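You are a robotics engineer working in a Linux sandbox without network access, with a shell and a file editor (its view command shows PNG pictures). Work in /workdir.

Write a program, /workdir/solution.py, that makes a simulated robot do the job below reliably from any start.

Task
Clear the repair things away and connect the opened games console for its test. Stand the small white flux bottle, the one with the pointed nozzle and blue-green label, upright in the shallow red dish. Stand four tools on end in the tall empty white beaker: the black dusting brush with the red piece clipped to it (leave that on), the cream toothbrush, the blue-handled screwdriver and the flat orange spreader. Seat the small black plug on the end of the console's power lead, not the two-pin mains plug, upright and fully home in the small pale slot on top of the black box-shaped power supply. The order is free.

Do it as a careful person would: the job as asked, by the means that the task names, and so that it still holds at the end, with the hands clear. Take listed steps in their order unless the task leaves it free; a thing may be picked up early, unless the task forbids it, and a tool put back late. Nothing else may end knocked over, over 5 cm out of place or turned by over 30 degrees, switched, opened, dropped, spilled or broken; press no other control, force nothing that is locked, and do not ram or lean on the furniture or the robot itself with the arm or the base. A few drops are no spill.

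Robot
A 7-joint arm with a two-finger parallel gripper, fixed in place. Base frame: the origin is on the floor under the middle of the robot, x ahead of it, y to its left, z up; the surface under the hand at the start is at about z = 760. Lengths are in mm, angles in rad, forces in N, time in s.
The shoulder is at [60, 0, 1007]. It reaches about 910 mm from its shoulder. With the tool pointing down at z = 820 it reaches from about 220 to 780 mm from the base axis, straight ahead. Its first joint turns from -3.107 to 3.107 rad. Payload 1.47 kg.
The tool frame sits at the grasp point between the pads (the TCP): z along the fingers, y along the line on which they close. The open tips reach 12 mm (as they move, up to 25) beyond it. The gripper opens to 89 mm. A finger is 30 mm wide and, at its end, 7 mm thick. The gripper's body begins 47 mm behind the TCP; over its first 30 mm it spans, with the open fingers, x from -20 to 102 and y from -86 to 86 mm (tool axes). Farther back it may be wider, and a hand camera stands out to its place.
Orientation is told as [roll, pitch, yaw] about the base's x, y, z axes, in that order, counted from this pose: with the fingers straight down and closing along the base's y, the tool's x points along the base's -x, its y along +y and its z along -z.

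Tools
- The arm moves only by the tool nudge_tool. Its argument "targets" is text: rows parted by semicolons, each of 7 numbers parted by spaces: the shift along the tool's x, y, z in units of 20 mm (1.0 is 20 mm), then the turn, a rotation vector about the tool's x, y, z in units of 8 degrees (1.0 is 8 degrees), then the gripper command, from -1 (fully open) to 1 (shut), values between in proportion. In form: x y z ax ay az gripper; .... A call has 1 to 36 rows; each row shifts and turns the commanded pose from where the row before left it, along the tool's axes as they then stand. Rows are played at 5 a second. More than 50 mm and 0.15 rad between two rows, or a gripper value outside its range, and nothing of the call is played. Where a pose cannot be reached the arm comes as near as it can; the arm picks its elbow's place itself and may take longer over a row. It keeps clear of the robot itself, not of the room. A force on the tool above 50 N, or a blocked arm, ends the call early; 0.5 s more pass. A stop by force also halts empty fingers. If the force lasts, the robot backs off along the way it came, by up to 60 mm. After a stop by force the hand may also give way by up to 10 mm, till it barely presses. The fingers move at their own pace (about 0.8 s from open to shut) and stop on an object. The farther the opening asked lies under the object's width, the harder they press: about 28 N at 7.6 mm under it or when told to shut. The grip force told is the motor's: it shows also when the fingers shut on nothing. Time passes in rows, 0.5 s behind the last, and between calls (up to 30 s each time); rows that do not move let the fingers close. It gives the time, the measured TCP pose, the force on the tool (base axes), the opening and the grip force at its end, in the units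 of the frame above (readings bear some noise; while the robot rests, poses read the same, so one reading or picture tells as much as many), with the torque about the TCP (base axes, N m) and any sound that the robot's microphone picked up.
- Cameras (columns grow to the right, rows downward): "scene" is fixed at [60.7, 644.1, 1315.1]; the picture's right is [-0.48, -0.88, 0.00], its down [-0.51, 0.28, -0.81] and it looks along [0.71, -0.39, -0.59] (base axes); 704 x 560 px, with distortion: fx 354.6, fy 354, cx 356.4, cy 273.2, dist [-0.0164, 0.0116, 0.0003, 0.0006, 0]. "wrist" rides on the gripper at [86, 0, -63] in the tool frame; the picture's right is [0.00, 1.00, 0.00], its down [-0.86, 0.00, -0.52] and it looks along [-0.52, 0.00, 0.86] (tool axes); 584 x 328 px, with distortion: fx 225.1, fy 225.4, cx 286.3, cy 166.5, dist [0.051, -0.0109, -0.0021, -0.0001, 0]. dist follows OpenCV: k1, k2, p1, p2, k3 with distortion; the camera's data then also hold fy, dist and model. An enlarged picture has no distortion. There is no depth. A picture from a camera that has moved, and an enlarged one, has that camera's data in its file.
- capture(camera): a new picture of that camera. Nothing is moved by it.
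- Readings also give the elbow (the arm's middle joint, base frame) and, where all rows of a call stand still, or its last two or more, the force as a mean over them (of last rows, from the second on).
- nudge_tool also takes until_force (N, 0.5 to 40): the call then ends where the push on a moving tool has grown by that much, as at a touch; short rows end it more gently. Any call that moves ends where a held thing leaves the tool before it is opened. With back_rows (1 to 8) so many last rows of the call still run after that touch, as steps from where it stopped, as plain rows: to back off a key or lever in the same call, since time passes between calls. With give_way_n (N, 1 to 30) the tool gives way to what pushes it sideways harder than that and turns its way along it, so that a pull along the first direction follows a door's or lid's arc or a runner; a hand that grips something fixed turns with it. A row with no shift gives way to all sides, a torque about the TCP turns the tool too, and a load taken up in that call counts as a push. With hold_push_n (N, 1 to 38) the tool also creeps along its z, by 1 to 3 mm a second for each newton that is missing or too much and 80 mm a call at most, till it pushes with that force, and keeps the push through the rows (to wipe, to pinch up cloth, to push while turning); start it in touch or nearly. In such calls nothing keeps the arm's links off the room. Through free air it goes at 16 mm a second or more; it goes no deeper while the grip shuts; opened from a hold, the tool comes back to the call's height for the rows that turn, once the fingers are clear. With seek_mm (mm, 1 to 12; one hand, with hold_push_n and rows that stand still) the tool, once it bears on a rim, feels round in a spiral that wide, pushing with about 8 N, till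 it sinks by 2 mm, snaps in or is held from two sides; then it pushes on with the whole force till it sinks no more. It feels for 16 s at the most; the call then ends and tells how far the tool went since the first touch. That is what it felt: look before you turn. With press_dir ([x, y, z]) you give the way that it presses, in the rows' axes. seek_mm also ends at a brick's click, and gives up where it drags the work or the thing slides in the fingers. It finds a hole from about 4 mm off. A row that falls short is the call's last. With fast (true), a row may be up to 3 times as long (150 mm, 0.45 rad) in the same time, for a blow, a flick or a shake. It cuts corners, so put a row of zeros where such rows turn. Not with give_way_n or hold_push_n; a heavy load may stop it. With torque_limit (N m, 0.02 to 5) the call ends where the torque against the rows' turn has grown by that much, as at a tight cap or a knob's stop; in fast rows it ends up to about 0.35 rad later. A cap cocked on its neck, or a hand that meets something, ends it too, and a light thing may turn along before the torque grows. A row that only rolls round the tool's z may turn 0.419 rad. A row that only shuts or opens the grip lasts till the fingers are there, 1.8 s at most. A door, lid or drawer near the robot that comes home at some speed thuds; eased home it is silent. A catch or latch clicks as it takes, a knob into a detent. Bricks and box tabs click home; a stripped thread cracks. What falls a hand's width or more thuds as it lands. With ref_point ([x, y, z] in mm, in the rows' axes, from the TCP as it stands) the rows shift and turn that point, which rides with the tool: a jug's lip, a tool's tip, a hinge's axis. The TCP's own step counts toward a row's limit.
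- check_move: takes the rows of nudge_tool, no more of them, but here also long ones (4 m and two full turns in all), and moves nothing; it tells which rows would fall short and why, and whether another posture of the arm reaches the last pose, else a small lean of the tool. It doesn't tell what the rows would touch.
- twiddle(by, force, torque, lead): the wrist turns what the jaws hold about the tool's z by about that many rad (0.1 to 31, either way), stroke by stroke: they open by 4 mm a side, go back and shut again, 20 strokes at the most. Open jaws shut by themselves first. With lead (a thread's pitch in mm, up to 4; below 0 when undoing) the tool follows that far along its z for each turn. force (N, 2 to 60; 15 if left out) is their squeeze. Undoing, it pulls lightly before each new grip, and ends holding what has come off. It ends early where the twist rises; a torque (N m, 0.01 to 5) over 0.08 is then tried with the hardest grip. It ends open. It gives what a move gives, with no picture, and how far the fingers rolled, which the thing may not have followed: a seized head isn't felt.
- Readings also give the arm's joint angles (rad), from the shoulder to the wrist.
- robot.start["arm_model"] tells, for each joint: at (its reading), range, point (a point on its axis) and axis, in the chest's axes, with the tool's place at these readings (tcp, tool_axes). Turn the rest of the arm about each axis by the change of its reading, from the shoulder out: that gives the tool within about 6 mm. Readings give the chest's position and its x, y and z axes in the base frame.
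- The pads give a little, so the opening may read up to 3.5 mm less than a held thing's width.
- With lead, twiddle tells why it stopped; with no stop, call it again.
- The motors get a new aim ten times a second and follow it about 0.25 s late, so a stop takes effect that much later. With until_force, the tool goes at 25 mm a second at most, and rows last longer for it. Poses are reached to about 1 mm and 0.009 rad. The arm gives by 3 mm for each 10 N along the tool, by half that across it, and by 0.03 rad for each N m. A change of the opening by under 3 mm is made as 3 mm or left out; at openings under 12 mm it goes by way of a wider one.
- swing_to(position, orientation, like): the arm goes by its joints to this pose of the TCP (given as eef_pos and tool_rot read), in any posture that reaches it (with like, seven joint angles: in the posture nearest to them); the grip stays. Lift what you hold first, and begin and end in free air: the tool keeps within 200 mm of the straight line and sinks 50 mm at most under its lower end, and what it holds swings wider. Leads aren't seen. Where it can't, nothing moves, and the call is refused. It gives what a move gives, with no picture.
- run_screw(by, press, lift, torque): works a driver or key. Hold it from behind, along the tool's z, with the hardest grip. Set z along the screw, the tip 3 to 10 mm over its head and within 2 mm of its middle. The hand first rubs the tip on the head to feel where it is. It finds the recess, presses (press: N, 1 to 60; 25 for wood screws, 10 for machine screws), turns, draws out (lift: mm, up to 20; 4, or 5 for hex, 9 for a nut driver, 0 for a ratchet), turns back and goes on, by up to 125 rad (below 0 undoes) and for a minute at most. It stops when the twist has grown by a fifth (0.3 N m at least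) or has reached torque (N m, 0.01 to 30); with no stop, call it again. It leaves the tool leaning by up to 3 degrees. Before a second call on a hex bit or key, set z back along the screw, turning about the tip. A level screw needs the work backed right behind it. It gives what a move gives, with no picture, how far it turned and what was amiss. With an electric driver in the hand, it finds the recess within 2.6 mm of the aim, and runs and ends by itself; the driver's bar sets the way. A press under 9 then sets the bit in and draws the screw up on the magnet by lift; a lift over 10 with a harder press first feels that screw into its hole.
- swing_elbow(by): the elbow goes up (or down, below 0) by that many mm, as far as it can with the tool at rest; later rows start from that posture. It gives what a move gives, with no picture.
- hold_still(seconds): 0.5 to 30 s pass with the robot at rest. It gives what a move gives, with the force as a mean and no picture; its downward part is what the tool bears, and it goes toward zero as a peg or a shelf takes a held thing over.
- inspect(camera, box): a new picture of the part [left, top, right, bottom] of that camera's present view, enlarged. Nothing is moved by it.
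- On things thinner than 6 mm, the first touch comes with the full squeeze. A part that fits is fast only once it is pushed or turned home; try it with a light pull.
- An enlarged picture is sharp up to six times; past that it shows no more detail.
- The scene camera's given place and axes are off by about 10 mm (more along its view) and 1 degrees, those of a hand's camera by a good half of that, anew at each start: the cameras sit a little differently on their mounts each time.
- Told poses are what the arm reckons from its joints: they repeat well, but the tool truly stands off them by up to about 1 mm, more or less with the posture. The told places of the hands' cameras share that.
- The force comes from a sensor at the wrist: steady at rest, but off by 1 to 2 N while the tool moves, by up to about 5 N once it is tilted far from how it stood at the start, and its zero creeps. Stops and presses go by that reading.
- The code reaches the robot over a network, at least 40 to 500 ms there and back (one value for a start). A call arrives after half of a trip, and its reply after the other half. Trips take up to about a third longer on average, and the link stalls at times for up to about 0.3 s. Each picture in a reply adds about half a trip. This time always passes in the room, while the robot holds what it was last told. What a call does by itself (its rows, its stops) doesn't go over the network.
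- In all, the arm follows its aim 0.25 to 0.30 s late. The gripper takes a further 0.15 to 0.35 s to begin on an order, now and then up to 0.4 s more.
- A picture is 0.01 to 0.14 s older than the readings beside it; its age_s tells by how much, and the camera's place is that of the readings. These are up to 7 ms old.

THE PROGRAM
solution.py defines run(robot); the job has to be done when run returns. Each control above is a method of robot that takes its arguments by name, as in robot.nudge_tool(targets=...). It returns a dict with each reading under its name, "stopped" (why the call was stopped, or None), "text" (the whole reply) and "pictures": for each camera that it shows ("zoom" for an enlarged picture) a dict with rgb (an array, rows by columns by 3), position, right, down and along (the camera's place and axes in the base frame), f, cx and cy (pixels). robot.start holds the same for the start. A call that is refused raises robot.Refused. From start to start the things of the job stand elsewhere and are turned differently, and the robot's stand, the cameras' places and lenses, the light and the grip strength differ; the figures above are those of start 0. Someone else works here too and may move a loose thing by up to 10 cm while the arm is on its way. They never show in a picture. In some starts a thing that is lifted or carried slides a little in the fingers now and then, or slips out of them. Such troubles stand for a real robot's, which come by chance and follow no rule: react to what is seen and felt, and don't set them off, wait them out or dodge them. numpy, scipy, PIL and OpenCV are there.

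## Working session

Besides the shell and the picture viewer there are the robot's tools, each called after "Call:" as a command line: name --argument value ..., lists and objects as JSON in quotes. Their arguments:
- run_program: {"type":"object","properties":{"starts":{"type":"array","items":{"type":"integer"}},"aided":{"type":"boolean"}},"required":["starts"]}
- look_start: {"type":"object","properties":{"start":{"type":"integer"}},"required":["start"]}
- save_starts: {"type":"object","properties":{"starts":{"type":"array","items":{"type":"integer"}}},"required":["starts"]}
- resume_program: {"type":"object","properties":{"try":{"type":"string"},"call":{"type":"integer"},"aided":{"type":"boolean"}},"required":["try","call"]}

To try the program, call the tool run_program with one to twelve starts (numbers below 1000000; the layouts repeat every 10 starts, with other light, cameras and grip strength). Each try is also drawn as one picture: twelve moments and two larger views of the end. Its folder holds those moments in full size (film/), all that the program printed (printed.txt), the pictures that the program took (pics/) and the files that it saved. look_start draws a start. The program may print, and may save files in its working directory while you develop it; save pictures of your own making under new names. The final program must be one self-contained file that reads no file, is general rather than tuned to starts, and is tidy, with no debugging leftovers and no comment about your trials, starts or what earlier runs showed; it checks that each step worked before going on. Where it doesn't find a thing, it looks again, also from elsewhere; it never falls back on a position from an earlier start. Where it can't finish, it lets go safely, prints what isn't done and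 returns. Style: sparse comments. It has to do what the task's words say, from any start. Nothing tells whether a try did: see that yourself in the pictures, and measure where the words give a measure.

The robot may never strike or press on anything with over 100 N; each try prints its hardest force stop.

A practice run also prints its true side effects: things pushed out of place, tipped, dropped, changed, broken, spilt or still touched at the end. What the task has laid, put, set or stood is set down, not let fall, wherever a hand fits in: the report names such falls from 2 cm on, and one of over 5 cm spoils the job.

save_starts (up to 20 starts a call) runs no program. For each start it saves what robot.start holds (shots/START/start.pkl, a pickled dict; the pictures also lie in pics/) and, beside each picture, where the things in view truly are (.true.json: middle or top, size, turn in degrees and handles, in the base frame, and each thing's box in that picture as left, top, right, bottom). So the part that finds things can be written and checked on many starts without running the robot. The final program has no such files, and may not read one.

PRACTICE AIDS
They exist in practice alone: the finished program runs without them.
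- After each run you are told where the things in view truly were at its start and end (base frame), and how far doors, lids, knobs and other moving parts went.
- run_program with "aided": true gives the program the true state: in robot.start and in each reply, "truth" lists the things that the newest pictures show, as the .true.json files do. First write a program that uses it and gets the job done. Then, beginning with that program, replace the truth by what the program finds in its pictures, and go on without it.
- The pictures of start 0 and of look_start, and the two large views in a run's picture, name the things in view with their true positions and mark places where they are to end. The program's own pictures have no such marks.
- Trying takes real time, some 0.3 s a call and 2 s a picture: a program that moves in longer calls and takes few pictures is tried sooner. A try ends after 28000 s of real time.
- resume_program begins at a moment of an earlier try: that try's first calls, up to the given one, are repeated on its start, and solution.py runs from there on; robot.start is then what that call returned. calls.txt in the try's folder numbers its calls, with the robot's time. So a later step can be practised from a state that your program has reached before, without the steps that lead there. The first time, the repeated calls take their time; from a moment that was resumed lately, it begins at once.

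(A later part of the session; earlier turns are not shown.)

Call:
run_program --starts '[32,35,38]' --aided true

```text
start 32: the program ran to its end; ended at 512 s after 352 calls; force stops 0; side effects: none; picture: runs/017_start32/film.png
truly, at the start (base frame, mm): flux bottle middle [373.0, 487.0, 803.0], turned -122.0 degrees; screw dish top [740.0, 60.0, 764.0], turned -90.0 degrees; dusting brush middle [868.0, 191.0, 769.0], turned -81.0 degrees; water beaker middle [358.0, -92.0, 825.0], turned -53.0 degrees; toothbrush middle [410.0, 155.0, 767.0], turned -90.0 degrees; torx screwdriver middle [373.0, 607.0, 767.0], turned 110.0 degrees; paste spreader middle [301.0, 346.0, 764.0], turned -87.0 degrees; console lead plug middle [738.0, 227.0, 771.0], turned -89.0 degrees; console power supply middle [610.0, 205.0, 784.0], turned 180.0 degrees
truly, at the end (base frame, mm): flux bottle middle [739.0, 62.0, 807.0], turned 176.0 degrees; screw dish top [740.0, 60.0, 764.0], turned -90.0 degrees; dusting brush middle [366.0, -99.0, 827.0], turned 174.0 degrees; water beaker middle [360.0, -97.0, 825.0], turned -48.0 degrees; toothbrush middle [345.0, -129.0, 856.0], turned 84.0 degrees; torx screwdriver middle [353.0, -85.0, 819.0], turned -156.0 degrees; paste spreader middle [356.0, -99.0, 813.0], turned 93.0 degrees; console lead plug middle [671.0, 213.0, 818.0], turned -94.0 degrees; console power supply middle [610.0, 205.0, 784.0], turned -180.0 degrees; keycap puller middle [381.0, -107.0, 855.0], turned 174.0 degrees; soldering iron lead middle [580.0, -57.0, 769.0]; soldering station power key middle [690.0, -22.0, 846.0], slid to -0.0 (shut 0.0, open 2.0); 12 V key middle [570.0, 208.0, 810.0], slid to -0.0 (shut 0.0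, open 2.0); temperature dial middle [732.0, -74.0, 853.0], turned to -120.0 degrees (shut -120.0, open 120.0); practice board middle [655.0, 105.0, 770.0], turned -90.0 degrees; soldering iron middle [707.0, -165.0, 800.0], turned 0.0 degrees
truly, parts that move: 12 V key slides from 0 (shut) to 2 (open) mm: -0 at the start, -0 to -0 on the way, -0 at the end; resistor box lid turns from 0 (shut) to 105 (open) degrees: -0 at the start, -0 to -0 on the way, -0 at the end; cooling fan rotor turns from 0 (shut) to 360 (open) degrees: -0 at the start, -0 to -0 on the way, 0 at the end; soldering station power key slides from 0 (shut) to 2 (open) mm: -0 at the start, -0 to -0 on the way, -0 at the end; temperature dial turns from -120 (shut) to 120 (open) degrees: -120 at the start, -120 to -120 on the way, -120 at the end; brass wool slides from 0 (shut) to 12 (open) mm: -0 at the start, -0 to -0 on the way, -0 at the end; near box latch turns from 0 (shut) to 90 (open) degrees: -0 at the start, -0 to -0 on the way, -0 at the end; fume extractor key slides from 0 (shut) to 2 (open) mm: -0 at the start, -0 to -0 on the way, -0 at the end
Trouble: there is no clear way for the hand.
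Trouble: the brush does not go down into the beaker.
Trouble: there is no clear way for the hand.
All done.

start 35: the program ran to its end; ended at 298 s after 199 calls; force stops 0; side effects: none; picture: runs/017_start35/film.png
truly, at the start (base frame, mm): flux bottle middle [425.0, 401.0, 803.0], turned 120.0 degrees; screw dish top [690.0, 160.0, 764.0], turned -90.0 degrees; dusting brush middle [818.0, 291.0, 769.0], turned -81.0 degrees; water beaker middle [329.0, -84.0, 825.0], turned 106.0 degrees; toothbrush middle [313.0, 612.0, 767.0], turned 141.0 degrees; torx screwdriver middle [381.0, 760.0, 767.0], turned 145.0 degrees; paste spreader middle [298.0, 420.0, 764.0], turned -122.0 degrees; console lead plug middle [688.0, 327.0, 771.0], turned -89.0 degrees; console power supply middle [560.0, 305.0, 784.0], turned 180.0 degrees; flux bottle nozzle cap middle [425.0, 401.0, 857.0], turned 120.0 degrees; alcohol bottle cap middle [524.0, 522.0, 924.0], turned -88.0 degrees; 12 V key middle [520.0, 308.0, 810.0], slid to -0.0 (shut 0.0, open 2.0)
truly, at the end (base frame, mm): flux bottle middle [690.0, 160.0, 807.0], turned 120.0 degrees; screw dish top [690.0, 160.0, 764.0], turned -90.0 degrees; dusting brush middle [327.0, -88.0, 829.0], turned -164.0 degrees; water beaker middle [329.0, -84.0, 825.0], turned 106.0 degrees; toothbrush middle [321.0, -114.0, 858.0], turned 72.0 degrees; torx screwdriver middle [344.0, -61.0, 829.0], turned -127.0 degrees; paste spreader middle [317.0, -60.0, 826.0], turned -56.0 degrees; console lead plug middle [621.0, 314.0, 818.0], turned -93.0 degrees; console power supply middle [561.0, 305.0, 784.0], turned 180.0 degrees; keycap puller middle [347.0, -89.0, 855.0], turned -164.0 degrees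; soldering iron lead middle [530.0, 44.0, 769.0]; brass wool middle [620.0, -160.0, 782.0], slid to -0.0 (shut 0.0, open 12.0); brass wool tip cleaner middle [620.0, -160.0, 774.0], turned -90.0 degrees; soldering iron middle [657.0, -65.0, 800.0], turned 0.0 degrees; soldering station power key middle [640.0, 78.0, 846.0], slid to -0.0 (shut 0.0, open 2.0); soldering iron stand middle [650.0, -65.0, 783.0], turned -90.0 degrees
truly, parts that move: 12 V key slides from 0 (shut) to 2 (open) mm: -0 at the start, -0 to -0 on the way, -0 at the end; cooling fan rotor turns from 0 (shut) to 360 (open) degrees: -0 at the start, -0.2 to -0 on the way, -0.2 at the end; soldering station power key slides from 0 (shut) to 2 (open) mm: -0 at the start, -0 to -0 on the way, -0 at the end; temperature dial turns from -120 (shut) to 120 (open) degrees: -120 at the start, -120 to -120 on the way, -120 at the end; fume extractor key slides from 0 (shut) to 2 (open) mm: -0 at the start, -0 to -0 on the way, -0 at the end; extractor rotor turns from 0 (shut) to 360 (open) degrees: -0.3 at the start, -0.3 to -0.3 on the way, -0.3 at the end; brass wool slides from 0 (shut) to 12 (open) mm: -0 at the start, -0 to -0 on the way, -0 at the end; resistor box lid turns from 0 (shut) to 105 (open) degrees: -0 at the start, -0 to -0 on the way, -0 at the end
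All done.

start 38: the program ran to its end; ended at 856 s after 548 calls; force stops 0; side effects: none; picture: runs/017_start38/film.png
truly, at the start (base frame, mm): flux bottle middle [394.0, 472.0, 803.0], turned -59.0 degrees; screw dish top [690.0, 110.0, 764.0], turned -90.0 degrees; dusting brush middle [818.0, 241.0, 769.0], turned -81.0 degrees; water beaker middle [298.0, -4.0, 825.0], turned -169.0 degrees; toothbrush middle [286.0, 418.0, 767.0], turned 110.0 degrees; torx screwdriver middle [443.0, 699.0, 767.0], turned 49.0 degrees; paste spreader middle [331.0, 239.0, 764.0], turned -146.0 degrees; console lead plug middle [688.0, 277.0, 771.0], turned -89.0 degrees; console power supply middle [560.0, 255.0, 784.0], turned 180.0 degrees; 12 V key middle [520.0, 258.0, 810.0], slid to -0.0 (shut 0.0, open 2.0); alcohol bottle cap middle [524.0, 472.0, 924.0], turned -89.0 degrees
truly, at the end (base frame, mm): flux bottle middle [690.0, 110.0, 807.0], turned -14.0 degrees; screw dish top [690.0, 110.0, 764.0], turned -90.0 degrees; dusting brush middle [774.0, 237.0, 770.0], turned -166.0 degrees; water beaker middle [298.0, -4.0, 825.0], turned -170.0 degrees; toothbrush middle [329.0, 5.0, 857.0], turned -154.0 degrees; torx screwdriver middle [308.0, -30.0, 829.0], turned 93.0 degrees; paste spreader middle [279.0, 12.0, 826.0], turned -34.0 degrees; console lead plug middle [621.0, 264.0, 818.0], turned -94.0 degrees; console power supply middle [560.0, 255.0, 784.0], turned -180.0 degrees; soldering iron lead middle [530.0, -6.0, 769.0]; soldering station power key middle [640.0, 28.0, 846.0], slid to -0.0 (shut 0.0, open 2.0); soldering iron middle [657.0, -115.0, 800.0], turned 0.0 degrees; temperature dial middle [682.0,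 -24.0, 853.0], turned to -120.0 degrees (shut -120.0, open 120.0); brass wool middle [620.0, -210.0, 782.0], slid to -0.0 (shut 0.0, open 12.0); soldering station middle [670.0, 0.0, 802.0], turned -90.0 degrees; brass wool tip cleaner middle [620.0, -210.0, 774.0], turned -90.0 degrees
truly, parts that move: 12 V key slides from 0 (shut) to 2 (open) mm: -0 at the start, -0 to -0 on the way, -0 at the end; cooling fan rotor turns from 0 (shut) to 360 (open) degrees: -0 at the start, -0.2 to -0 on the way, -0.2 at the end; resistor box lid turns from 0 (shut) to 105 (open) degrees: -0 at the start, -0 to -0 on the way, -0 at the end; soldering station power key slides from 0 (shut) to 2 (open) mm: -0 at the start, -0 to -0 on the way, -0 at the end; temperature dial turns from -120 (shut) to 120 (open) degrees: -120 at the start, -120 to -120 on the way, -120 at the end; brass wool slides from 0 (shut) to 12 (open) mm: -0 at the start, -0 to -0 on the way, -0 at the end; near box latch turns from 0 (shut) to 90 (open) degrees: -0 at the start, -0 to -0 on the way, -0 at the end; extractor rotor turns from 0 (shut) to 360 (open) degrees: -0.3 at the start, -0.3 to -0.3 on the way, -0.3 at the end
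Trouble: the fingers could not take the brush.
Trouble: the fingers could not take the brush.
Trouble: the fingers could not take the brush.
Trouble: there is no clear way for the hand.
Trouble: the fingers could not take the plug.
Not done: brush.
```

```bash
cd /workdir; ls; ls runs | tail -20; wc -l dev/src/*.py dev/overlay.py; cat dev/lg.sh dev/build.sh
```

```text
dev
pics
runs
shots
solution.py
start0
v
009_start4
010_start4
011_start0
012_start0
013_start1
014_start1
014_start20
014_start22
014_start23
014_start24
014_start25
014_start26
014_start27
014_start28
014_start29
015_start23
016_start23
017_start32
017_start35
017_start38
   79 dev/src/00_base.py
  171 dev/src/10_view.py
  216 dev/src/20_things.py
   77 dev/src/22_bench.py
  288 dev/src/24_arm.py
  111 dev/src/28_plans.py
  371 dev/src/30_job.py
  102 dev/overlay.py
 1415 total
#!/bin/bash
# brief log
for d in /workdir/runs/$1*; do echo "== $d"; grep -v "look v" $d/log.txt | awk '/^SURVEY/{s=1;print;next} /^[A-Z]/{s=0} !(s&&/find/)' | grep -E -v "^    #" | grep -v -E "^  (bring|camera_error)" | sed -e 's/ pitch -0//; s/ \[[0-9.]*s\]$//; s/  */ /g; s/\.0,/,/g; s/\.0\]/]/g' | cut -c1-${2:-170}; done
#!/bin/bash
cd /workdir
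if [ "$1" = final ]; then cat dev/src/*.py > solution.py; else cat dev/src/*.py dev/overlay.py $1 > solution.py; fi
python3 -m pyflakes solution.py 2>/dev/null | head; wc -l solution.py
```

```bash
cd /workdir; cat dev/src/00_base.py dev/src/10_view.py dev/src/20_things.py
```

```text
"""Stand the repair tools in the beaker and the flux bottle in the dish, and plug the console in.

Lengths are in mm and angles in rad. Places are in the base frame unless a name says otherwise.
"""
from contextlib import suppress
from dataclasses import dataclass, replace
from itertools import combinations, product

import cv2
import numpy as np
from scipy import ndimage
from scipy.optimize import least_squares
from scipy.spatial import cKDTree
from scipy.spatial.transform import Rotation

DEG = np.pi / 180
UP = np.array([0., 0., 1.])
TABLE = 760.
SHOULDER = np.array([60., 0., 1007.])

OPEN = 89.
TOOL_DOWN = np.diag([-1., 1., -1.])
CAMERA = np.array([86., 0., -63.])
CAMERA_AXES = np.array([[0., 1., 0.], [-.8558, 0., -.5174], [-.5174, 0., .8558]]).T


class Trouble(Exception):
    """A step did not work out."""


class Refusal(Trouble):
    """The robot did not take a call, and nothing moved."""


def unit(v):
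    return v / np.linalg.norm(v, axis=-1, keepdims=True)


def heading(angle):
    return np.stack([np.cos(angle), np.sin(angle), np.zeros_like(angle, float)], -1)


def bearing(v):
    return np.arctan2(v[1], v[0])


def wrap(angle):
    return (angle + np.pi) % (2 * np.pi) - np.pi


def apart(a, b):
    return np.hypot(a[0] - b[0], a[1] - b[1])


def at_height(p, z):
    return np.array([p[0], p[1], z], float)


def turn(vector):
    return Rotation.from_rotvec(vector).as_matrix()


def turn_between(a, b):
    axis = np.cross(a, b)
    sine = np.linalg.norm(axis)
    return turn(axis / max(sine, 1e-9) * np.arctan2(sine, a @ b))


def hand(azimuth, tilt=0., roll=0.):
    """Tool axes with the camera on the side `azimuth` and the fingers tilted towards that side."""
    ahead = heading(azimuth)
    x = np.cos(tilt) * ahead + np.sin(tilt) * UP
    z = np.sin(tilt) * ahead - np.cos(tilt) * UP
    return turn(roll * ahead) @ np.stack([x, np.cross(z, x), z], 1)


def tip_reach(gap):
    """How far the finger tips stand beyond the TCP."""
    return np.sqrt(55 ** 2 - (35.5 - (OPEN - gap) / 2) ** 2) - 29.9


# ---------------------------------------------------------------- pictures

WOOD = np.array([.33, .31])


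def ramp(x, zero, one):
    return np.clip((x - zero) / (one - zero), 0, 1)


def band(x, low, high, soft):
    return ramp(x, low - soft, low + soft) * ramp(x, high + soft, high - soft)


# Colour classes over log(red / green), log(green / blue) and log brightness relative to the bench.
COLOURS = {
    'wood': lambda a, b, v: band(a, .21, .47, .03) * band(b - a, -.14, .1, .03) * ramp(v, .75, .55),
    'bench': lambda a, b, v: band(a, .25, .43, .03) * band(b - a, -.1, .04, .03),
    'grey': lambda a, b, v: band(a, -.15, .2, .07) * band(b - a, -.12, .2, .04),
    'pale': lambda a, b, v: band(a, -.1, .21, .05) * band(b - a, -.1, .2, .04) * ramp(v, -.35, .1),
    'straw': lambda a, b, v: band(a, -.05, .21, .04) * ramp(b - a, .11, .22),
    'cream': lambda a, b, v: COLOURS['straw'](a, b, v) * ramp(v, 0, .4),
    'orange': lambda a, b, v: ramp(a, .27, .36) * ramp(b, .4, .52) * ramp(b - a, -.15, 0) * ramp(v, -.4, -.1),
    'red': lambda a, b, v: ramp(a, .2, .4) * ramp(b - a, -.12, -.28),
    'blue': lambda a, b, v: ramp(b, .05, -.2) * ramp(b - a, -.03, -.18),
    'teal': lambda a, b, v: ramp(a, -.05, -.3) * band(b, -.35, .2, .06),
    'label': lambda *tone: np.maximum(COLOURS['grey'](*tone), COLOURS['teal'](*tone)),
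    'black': lambda a, b, v: COLOURS['grey'](a, b, v) * ramp(v, .7, .2),
    'other': lambda *tone: 1 - COLOURS['wood'](*tone),
    'light': lambda a, b, v: v,
}


class View:
    """A picture with its camera, and with colours measured against the bench top."""

    def __init__(self, picture, tcp, axes, white=None):
        self.rgb = picture['rgb']
        self.focal = np.array([picture['f'], picture.get('fy', picture['f'])])
        self.centre = np.array([picture['cx'], picture['cy']])
        self.dist = np.array(picture.get('dist', np.zeros(5)), float)
        self.told_place = np.array(picture['position'], float)
        self.told_axes = np.array([picture[k] for k in ('right', 'down', 'along')], float).T
        self.mount = axes @ CAMERA_AXES
        self.correct(np.zeros(6))
        self.clear = np.ones(self.rgb.shape[:2], np.uint8)
        self.maps = {}
        logs = np.log(cv2.GaussianBlur(self.rgb.astype(np.float32), (0, 0), .6) + 2)
        self.tone = np.stack([logs[..., 0] - logs[..., 1], logs[..., 1] - logs[..., 2], logs[..., 1]])
        self.white = self._white_balance(white)
        self.tone -= self.white[:, None, None].astype(np.float32)

    def correct(self, error):
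        self.place = self.told_place + self.mount @ error[:3]
        self.axes = turn(self.mount @ error[3:]) @ self.told_axes

    def cover(self, solids):
        """A mask of the picture that is 1 on these convex solids."""
        mask = np.zeros_like(self.clear)
        for corners in solids:
            cv2.fillConvexPoly(mask, cv2.convexHull(np.round(self.project(corners)).astype(np.int32)), 1)
        return mask

    def hide(self, solids):
        self.clear &= 1 - self.cover(solids)
        self.maps = {}

    def _white_balance(self, known):
        tone = self.tone[:, ::3, ::3].reshape(3, -1)
        chroma = WOOD if known is None else WOOD + known[:2]
        for radius in (.14, .1, .06, .06) if known is None else (.06,):
            near = np.hypot(tone[0] - chroma[0], tone[1] - chroma[1]) < radius
            if near.mean() < .08:
                return np.array([0, 0, np.median(tone[2])]) if known is None else known
            chroma = np.median(tone[:2, near], axis=1)
        return np.append(chroma - WOOD if known is None else known[:2], np.median(tone[2, near]))

    def project(self, points, distort=True):
        local = (points - self.place) @ self.axes
        depth = np.maximum(local[..., 2], 1)
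        x, y = local[..., 0] / depth, local[..., 1] / depth
        if distort and self.dist.any():
            k1, k2, p1, p2, k3 = self.dist
            r = np.minimum(x * x + y * y, 3)
            x, y = (x * k + 2 * p1 * x * y + p2 * (r + 2 * x * x),
                    y * k + 2 * p2 * x * y + p1 * (r + 2 * y * y))
        return np.clip(np.stack([x, y], -1) * self.focal + self.centre, -1e4, 1e4)

    def sight(self, pixels):
        """Directions of pixels in the camera's axes."""
        flat = ((np.reshape(pixels, (-1, 1, 2)) - self.centre) / self.focal).astype(float)
        flat = cv2.undistortPoints(flat, np.eye(3), self.dist)[:, 0]
        return unit(np.column_stack([flat, np.ones(len(flat))]))

    def colour(self, name):
        if name not in self.maps:
            self.maps[name] = np.where(self.clear > 0, COLOURS[name](*self.tone), np.nan).astype(np.float32)
        return self.maps[name]

    def sample(self, name, points):
        """A colour class at these points, NaN where the picture does not show them."""
        pixels = self.project(points).astype(np.float32)
        count = pixels.size // 2
        rows = np.resize(pixels, (-(-count // 500), 500, 2))
        values = cv2.remap(self.colour(name), rows, None, cv2.INTER_LINEAR, borderValue=np.nan)
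        return values.ravel()[:count].reshape(pixels.shape[:-1])

    def outline(self, corners, count=48):
        """Points along the silhouette of a convex solid, and the outward directions there."""
        pixels = self.project(corners, distort=False)
        order = cv2.convexHull(pixels.astype(np.float32), returnPoints=False)[:, 0]
        order = np.append(order, order[0])
        lengths = np.linalg.norm(np.diff(pixels[order], axis=0), axis=1) + 1e-6
        places = np.interp((np.arange(count) + .5) / count * lengths.sum(),
                           np.append(0, np.cumsum(lengths)), np.arange(len(order)))
        edge = places.astype(int)
        along = corners[order[edge + 1]] - corners[order[edge]]
        points = corners[order[edge]] + along * (places - edge)[:, None]
        outward = unit(np.cross(along, points - self.place) + 1e-9)
        return points, outward * np.sign((outward * (points - corners.mean(0))).sum())


def finger_solids(gap, margin=3.):
    tip = tip_reach(gap) + margin
    section = ((-margin, tip), (9 + margin, tip), (-margin, -42), (26 + margin, -32))
    return [np.array([(x, side * (gap / 2 + y), z) for x in (-15 - margin, 15 + margin) for y, z in section])
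            for side in (-1, 1)]


def camera_error(views):
    """Shift and turn of the hand camera on its mount, from features that overlapping views share."""
    sift, matcher = cv2.SIFT_create(2500, contrastThreshold=.015), cv2.BFMatcher()
    features = []
    for view in views:
        grey = cv2.cvtColor(view.rgb, cv2.COLOR_RGB2GRAY)
        keys, codes = sift.detectAndCompute(grey, view.clear)
        features.append((view.sight(np.array([k.pt for k in keys]) - .25), codes))
    pairs = []
    for i, j in combinations(range(len(views)), 2):
        found = matcher.knnMatch(features[i][1], features[j][1], 2)
        found = np.array([(m.queryIdx, m.trainIdx) for m, n in found if m.distance < .8 * n.distance])
        if len(found) > 5:
            pairs.append((views[i], views[j], features[i][0][found[:, 0]], features[j][0][found[:, 1]]))

    def crossings(error):
        for view in views:
            view.correct(error)
        misses, heights = [], []
        for one, other, a, b in pairs:
            a, b, base = a @ one.axes.T, b @ other.axes.T, other.place - one.place
            normal = np.cross(a, b)
            square = (normal ** 2).sum(1) + 1e-9
            misses.append(normal @ base / np.sqrt(square))
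            heights.append(one.place[2] + a[:, 2] * (np.cross(base, b) * normal).sum(1) / square - TABLE)
        return np.concatenate(misses), np.concatenate(heights)

    error = np.zeros(6)
    for limit in (20, 8, 3, 2):
        miss, height = crossings(error)
        good = (np.abs(miss) < limit) & (height > -30) & (height < 180)
        level = np.median(height[good & (height < 2 * limit)])
        flat = good & (np.abs(height - level) < limit + 1)

        def residuals(e):
            m, h = crossings(e)
            return np.concatenate([m[good], h[flat] / 2, e[:3] / 5, e[3:] / .01])
        error = least_squares(residuals, error, loss='soft_l1', f_scale=.7, x_scale=[1] * 3 + [.002] * 3).x
    crossings(error)
    return error


# ---------------------------------------------------------------- things

def box(x0, x1, half_width, z0, z1):
    return np.array(list(product((x0, x1), (-half_width, half_width), (z0, z1))), float)


def drum(*rings, x=0.):
    """An upright round solid from (radius, height) pairs."""
    circle = heading(np.arange(0, 360, 10) * DEG)
    return np.concatenate([circle * radius + [x, 0, z] for radius, z in rings])


def rod(z, *rings):
    """A lying round solid from (x, y, radius) triples."""
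    circle = np.roll(heading(np.arange(0, 360, 30) * DEG), 1, axis=1)
    return np.concatenate([circle * radius + [x, y, z] for x, y, radius in rings])


@dataclass(eq=False)
class Shape:
    """Convex parts as (colour, weight, corners), over the bench top; the first is the one searched for."""
    name: str
    parts: list
    round: bool = False
    least: float = .45

    def balls(self):
        """Spheres (x, y, z, radius) that roughly fill it."""
        balls = []
        for _, _, corners in self.parts:
            low, high = corners.min(0), corners.max(0)
            radius = np.sort(high - low)[1] / 2
            reach = np.maximum((high - low) / 2 - radius, 0)
            count = int(reach.max() / 6) + 2
            balls += [(*((low + high) / 2 + reach * s), radius) for s in np.linspace(-1, 1, count)]
        return np.array(balls)


@dataclass(eq=False)
class Sighting:
    shape: Shape
    place: np.ndarray
    axes: np.ndarray
    score: float = 0.

    @property
    def yaw(self):
        return bearing(self.axes[:, 0])

    def point(self, local):
        return self.place + np.asarray(local, float) @ self.axes.T

    def solids(self):
        return [self.point(corners) for _, _, corners in self.shape.parts]

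    def balls(self):
        balls = self.shape.balls()
        return np.column_stack([self.point(balls[:, :3]), balls[:, 3]])

    def carried(self, p, axes):
        """From the axes of a tool at this pose into the base frame."""
        return replace(self, place=p + axes @ self.place, axes=axes @ self.axes)

    def held(self, p, axes):
        return replace(self, place=(self.place - p) @ axes, axes=axes.T @ self.axes)


BEAKER_RADIUS, BEAKER_HEIGHT, BEAKER_FLOOR = 47.5, 130., 4.
DISH_FLOOR = 4.
SUPPLY_HEIGHT, SOCKET = 48., np.array([61.5, 0., 48.])
BARREL_END, BARREL_LENGTH = np.array([0., 0., 2.]), 19.

BEAKER = Shape('beaker', [('grey', 1, drum((43, 0), (BEAKER_RADIUS, BEAKER_HEIGHT)))], True)
DISH = Shape('dish', [('red', 1, drum((31, 0), (40, 11), (43, 19)))], True)
BOTTLE = Shape('flux bottle', [('label', 2, drum((17.5, 0), (17.5, 72), (13, 80), (12, 96))),
                               ('pale', 1, drum((17.5, 62), (17.5, 72), (12, 96), (2.5, 117)))], True)
SPREADER = Shape('spreader', [('orange', 2, box(-62.5, 37.5, 5.3, 0, 8.5)),
                              ('orange', 1, box(37.5, 62.5, 7.5, 0, 1.5))])
SCREWDRIVER = Shape('screwdriver', [('blue', 2, rod(7.5, (-65.5, 0, 5), (-60, 0, 7.5), (8, 0, 7))),
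                                    ('other', 1, rod(7.5, (10.5, 0, 2), (65.5, 0, 1.5)))])
TOOTHBRUSH = Shape('toothbrush', [('cream', 2, rod(6, (-28, 0, 4.5), (-10, 0, 7), (65, 0, 7.5), (94, 0, 3.5))),
                                  ('cream', .5, rod(5, (-60, 0, 3.6), (-28, 0, 3.6))),
                                  ('grey', 1, box(-94, -66, 7, 7, 15))])
BRUSH = Shape('brush', [('red', 2, box(-33, -4.5, 33.5, 3, 16)),
                        ('grey', 1, box(-4.5, 4.5, 38.5, 1, 18)),
                        ('black', .5, rod(9, (5, -1, 7.5), (21, 0, 7.5), (48, 10, 7.5))),
                        ('black', .5, rod(9, (48, 10, 7.5), (98, 20, 4)))])
SUPPLY = Shape('power supply', [('grey', 1, box(-78, 78, 35, 0, SUPPLY_HEIGHT)),
                                ('light', .5, drum((6, SUPPLY_HEIGHT), x=SOCKET[0]))], least=.35)
PLUG = Shape('plug', [('black', 1, np.vstack([drum((5.4, 12), (5.4, 21)), rod(16, (21.6, 0, 3))])),
                      ('black', 1, drum((5.4, 2), (5.4, 21)))])


def mean_seen(values, axis, unseen=0.):
    seen = np.isfinite(values)
    count = seen.sum(axis)
    return np.where(count > 0, np.where(seen, values, 0).sum(axis) / np.maximum(count, 1), unseen)


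def agreement(sighting, views, moves, pivot, margin):
    """For each small shift and turn: how much more the parts have their colours inside than outside."""
    turns = turn(moves[:, 3:]).transpose(0, 2, 1)
    total = np.zeros(len(moves))
    for colour, weight, corners in sighting.shape.parts:
        depth = np.sort(np.ptp(corners, axis=0))[:2].max() / 2 * .7
        steps = []
        for view in views:
            points, outward = view.outline(sighting.point(corners))
            pixel = np.linalg.norm(points[0] - view.place) / view.focal[0]
            near = max(margin, pixel)
            offsets = np.array([-min(3 * near, depth), -min(near, depth / 1.5), 1.3 * near, 3 * near])
            probes = (points + offsets[:, None, None] * outward - pivot).reshape(-1, 3)
            values = view.sample(colour, probes @ turns + (pivot + moves[:, :3])[:, None]).reshape(len(moves), 4, -1)
            steps.append((values[:, :2].sum(1) - values[:, 2:].sum(1)) / 2)
        steps = np.hstack(steps)
        total += weight * np.nansum(steps, 1) / np.maximum(np.isfinite(steps).sum(1), 34)
    return total / sum(part[1] for part in sighting.shape.parts)


def refine(sighting, views, steps, shifts=np.eye(3)[:2], turns=(UP,), pivot=(0, 0, 0)):
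    """Pattern search along some directions, and about some axes through a point of the thing."""
    size = max(np.abs(corners - pivot).max() for _, _, corners in sighting.shape.parts)
    freedoms = [(*shift, 0, 0, 0) for shift in shifts]
    freedoms += [(0, 0, 0, *(axis * 1.5 / size)) for axis in turns
                 if not (sighting.shape.round and abs(axis @ sighting.axes[:, 2]) > .9)]
    pattern = np.array(list(product((0, -1, 1), repeat=len(freedoms)))) @ np.array(freedoms, float)
    for step in steps:
        for _ in range(4):
            centre = sighting.point(pivot)
            scores = agreement(sighting, views, pattern * step, centre, step)
            best = scores.argmax()
            shift, rotation = pattern[best, :3] * step, turn(pattern[best, 3:] * step)
            sighting = Sighting(sighting.shape, centre + shift + rotation @ (sighting.place - centre),
                                rotation @ sighting.axes, scores[best])
            if best == 0:
                break
    return sighting


def guesses(shape, views, low, high, count):
    """The likeliest places and yaws of a shape's first part within a patch of the bench."""
    colour, _, corners = shape.parts[0]
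    extent = np.ptp(corners[:, :2], axis=0)
    cell = np.clip(extent.min() / 4, 2, 6)
    middle = at_height((corners.min(0) + corners.max(0)) / 2, .75 * corners[:, 2].max())
    x, y = np.meshgrid(np.arange(low[0], high[0], cell), np.arange(low[1], high[1], cell), indexing='ij')
    grid = np.stack([x, y, np.full_like(x, TABLE + middle[2])], -1)
    values = np.array([view.sample(colour, grid) for view in views])
    image = (np.nansum(values, 0) / (np.isfinite(values).sum(0) + .5)).astype(np.float32)
    half = int(extent.max() * .6 / cell) + 5
    yaws = np.arange(0, np.pi, 4 if shape.round else min(extent.min() / extent.max(), .25))
    responses = []
    for yaw in yaws:
        inside = np.zeros((2 * half + 1,) * 2, np.uint8)
        flat = ((corners - middle) @ turn(UP * yaw).T)[:, 1::-1] / cell + half
        cv2.fillConvexPoly(inside, cv2.convexHull(np.round(flat).astype(np.int32)), 1)
        around = cv2.dilate(inside, np.ones((9, 9))) - cv2.dilate(inside, np.ones((3, 3)))
        responses.append(cv2.filter2D(image, -1, inside / inside.sum() - around / around.sum()))
    best, which = np.max(responses, 0), np.argmax(responses, 0)
    peaks = np.argwhere((best == ndimage.maximum_filter(best, half)) & (best > .12))
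    peaks = sorted(map(tuple, peaks), key=lambda at: -best[at])[:count]
    return [Sighting(shape, at_height(grid[at] - turn(UP * yaw) @ middle, TABLE), turn(UP * yaw)) for at in peaks
            for yaw in yaws[which[at]] + np.array([0] if shape.round else [0, np.pi])]


def find(shape, views, near=None, within=130., count=5):
    """The best sighting of a shape, anywhere on the bench or near a place; None if there is no good one."""
    low, high = ((150, -500), (1020, 950)) if near is None else (near[:2] - within - 70, near[:2] + within + 70)
    found = [refine(guess, views, (3, 1.5)) for guess in guesses(shape, views, low, high, count)]
    found = [s for s in found if 140 < apart(s.place, SHOULDER) < 950
             and (near is None or apart(s.place, near) < within)]
    if not found:
        return None
    best = max(found, key=lambda s: s.score)
    ends = [best] if shape.round else [best, replace(best, axes=turn(UP * np.pi) @ best.axes)]
    best = max((refine(end, views, (3, 1.5, .8, .3)) for end in ends), key=lambda s: s.score)
    return best if best.score > shape.least else None


def level_shifts(guess, reach, step):
    return guess + np.mgrid[-reach:reach:step, -reach:reach:step, :1].reshape(3, -1).T


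def peak(centres, scores, least):
    return centres[scores > scores.max() - .03].mean(0) if scores.max() > least else None


def lighter_inside(view, centres, radius, angles):
    """How much lighter the picture is just inside arcs of level circles than just outside them, up to 1."""
    inner, outer = (view.sample('light', centres[:, None] + heading(angles) * (radius + side)) for side in (-.6, .6))
    return np.nansum(np.tanh((inner - outer) / .2), 1) / len(angles)


def ring_centre(view, guess, reach):
    """The middle of the socket's pale ring, or None."""
    centres, angles = level_shifts(guess, reach, .3), np.arange(0, 360, 10) * DEG
    outer, hole = (lighter_inside(view, centres, radius, angles) for radius in (6, 2.9))
    return peak(centres, np.abs(outer) - hole, 1.2)


def barrel_centre(view, guess, ahead):
    """The middle of an end of the plug's dark barrel, from its edge on the side `ahead`, or None."""
    centres = level_shifts(guess, 7, .3)
    return peak(centres, -lighter_inside(view, centres, 5.4, bearing(ahead) + np.arange(-65, 66, 5) * DEG), .4)


def rim_centre(view, guess):
    """The middle of the beaker's rim, which shows as a thin bright line, or None."""
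    centres, outward = level_shifts(guess, 16, 1), heading(np.arange(0, 360, 5) * DEG)
    across = 3.5 * unit(np.cross(guess + outward * BEAKER_RADIUS - view.place, np.cross(UP, outward)))
    rim, *sides = (view.sample('light', centres[:, None] + outward * (BEAKER_RADIUS - 1) + side * across)
                   for side in (0, -1, 1))
    ridge = np.tanh((rim - np.maximum(*sides)) / .08)
    return peak(centres, np.nansum(ridge, 1) / np.maximum(np.isfinite(ridge).sum(1), 25), .3)
```

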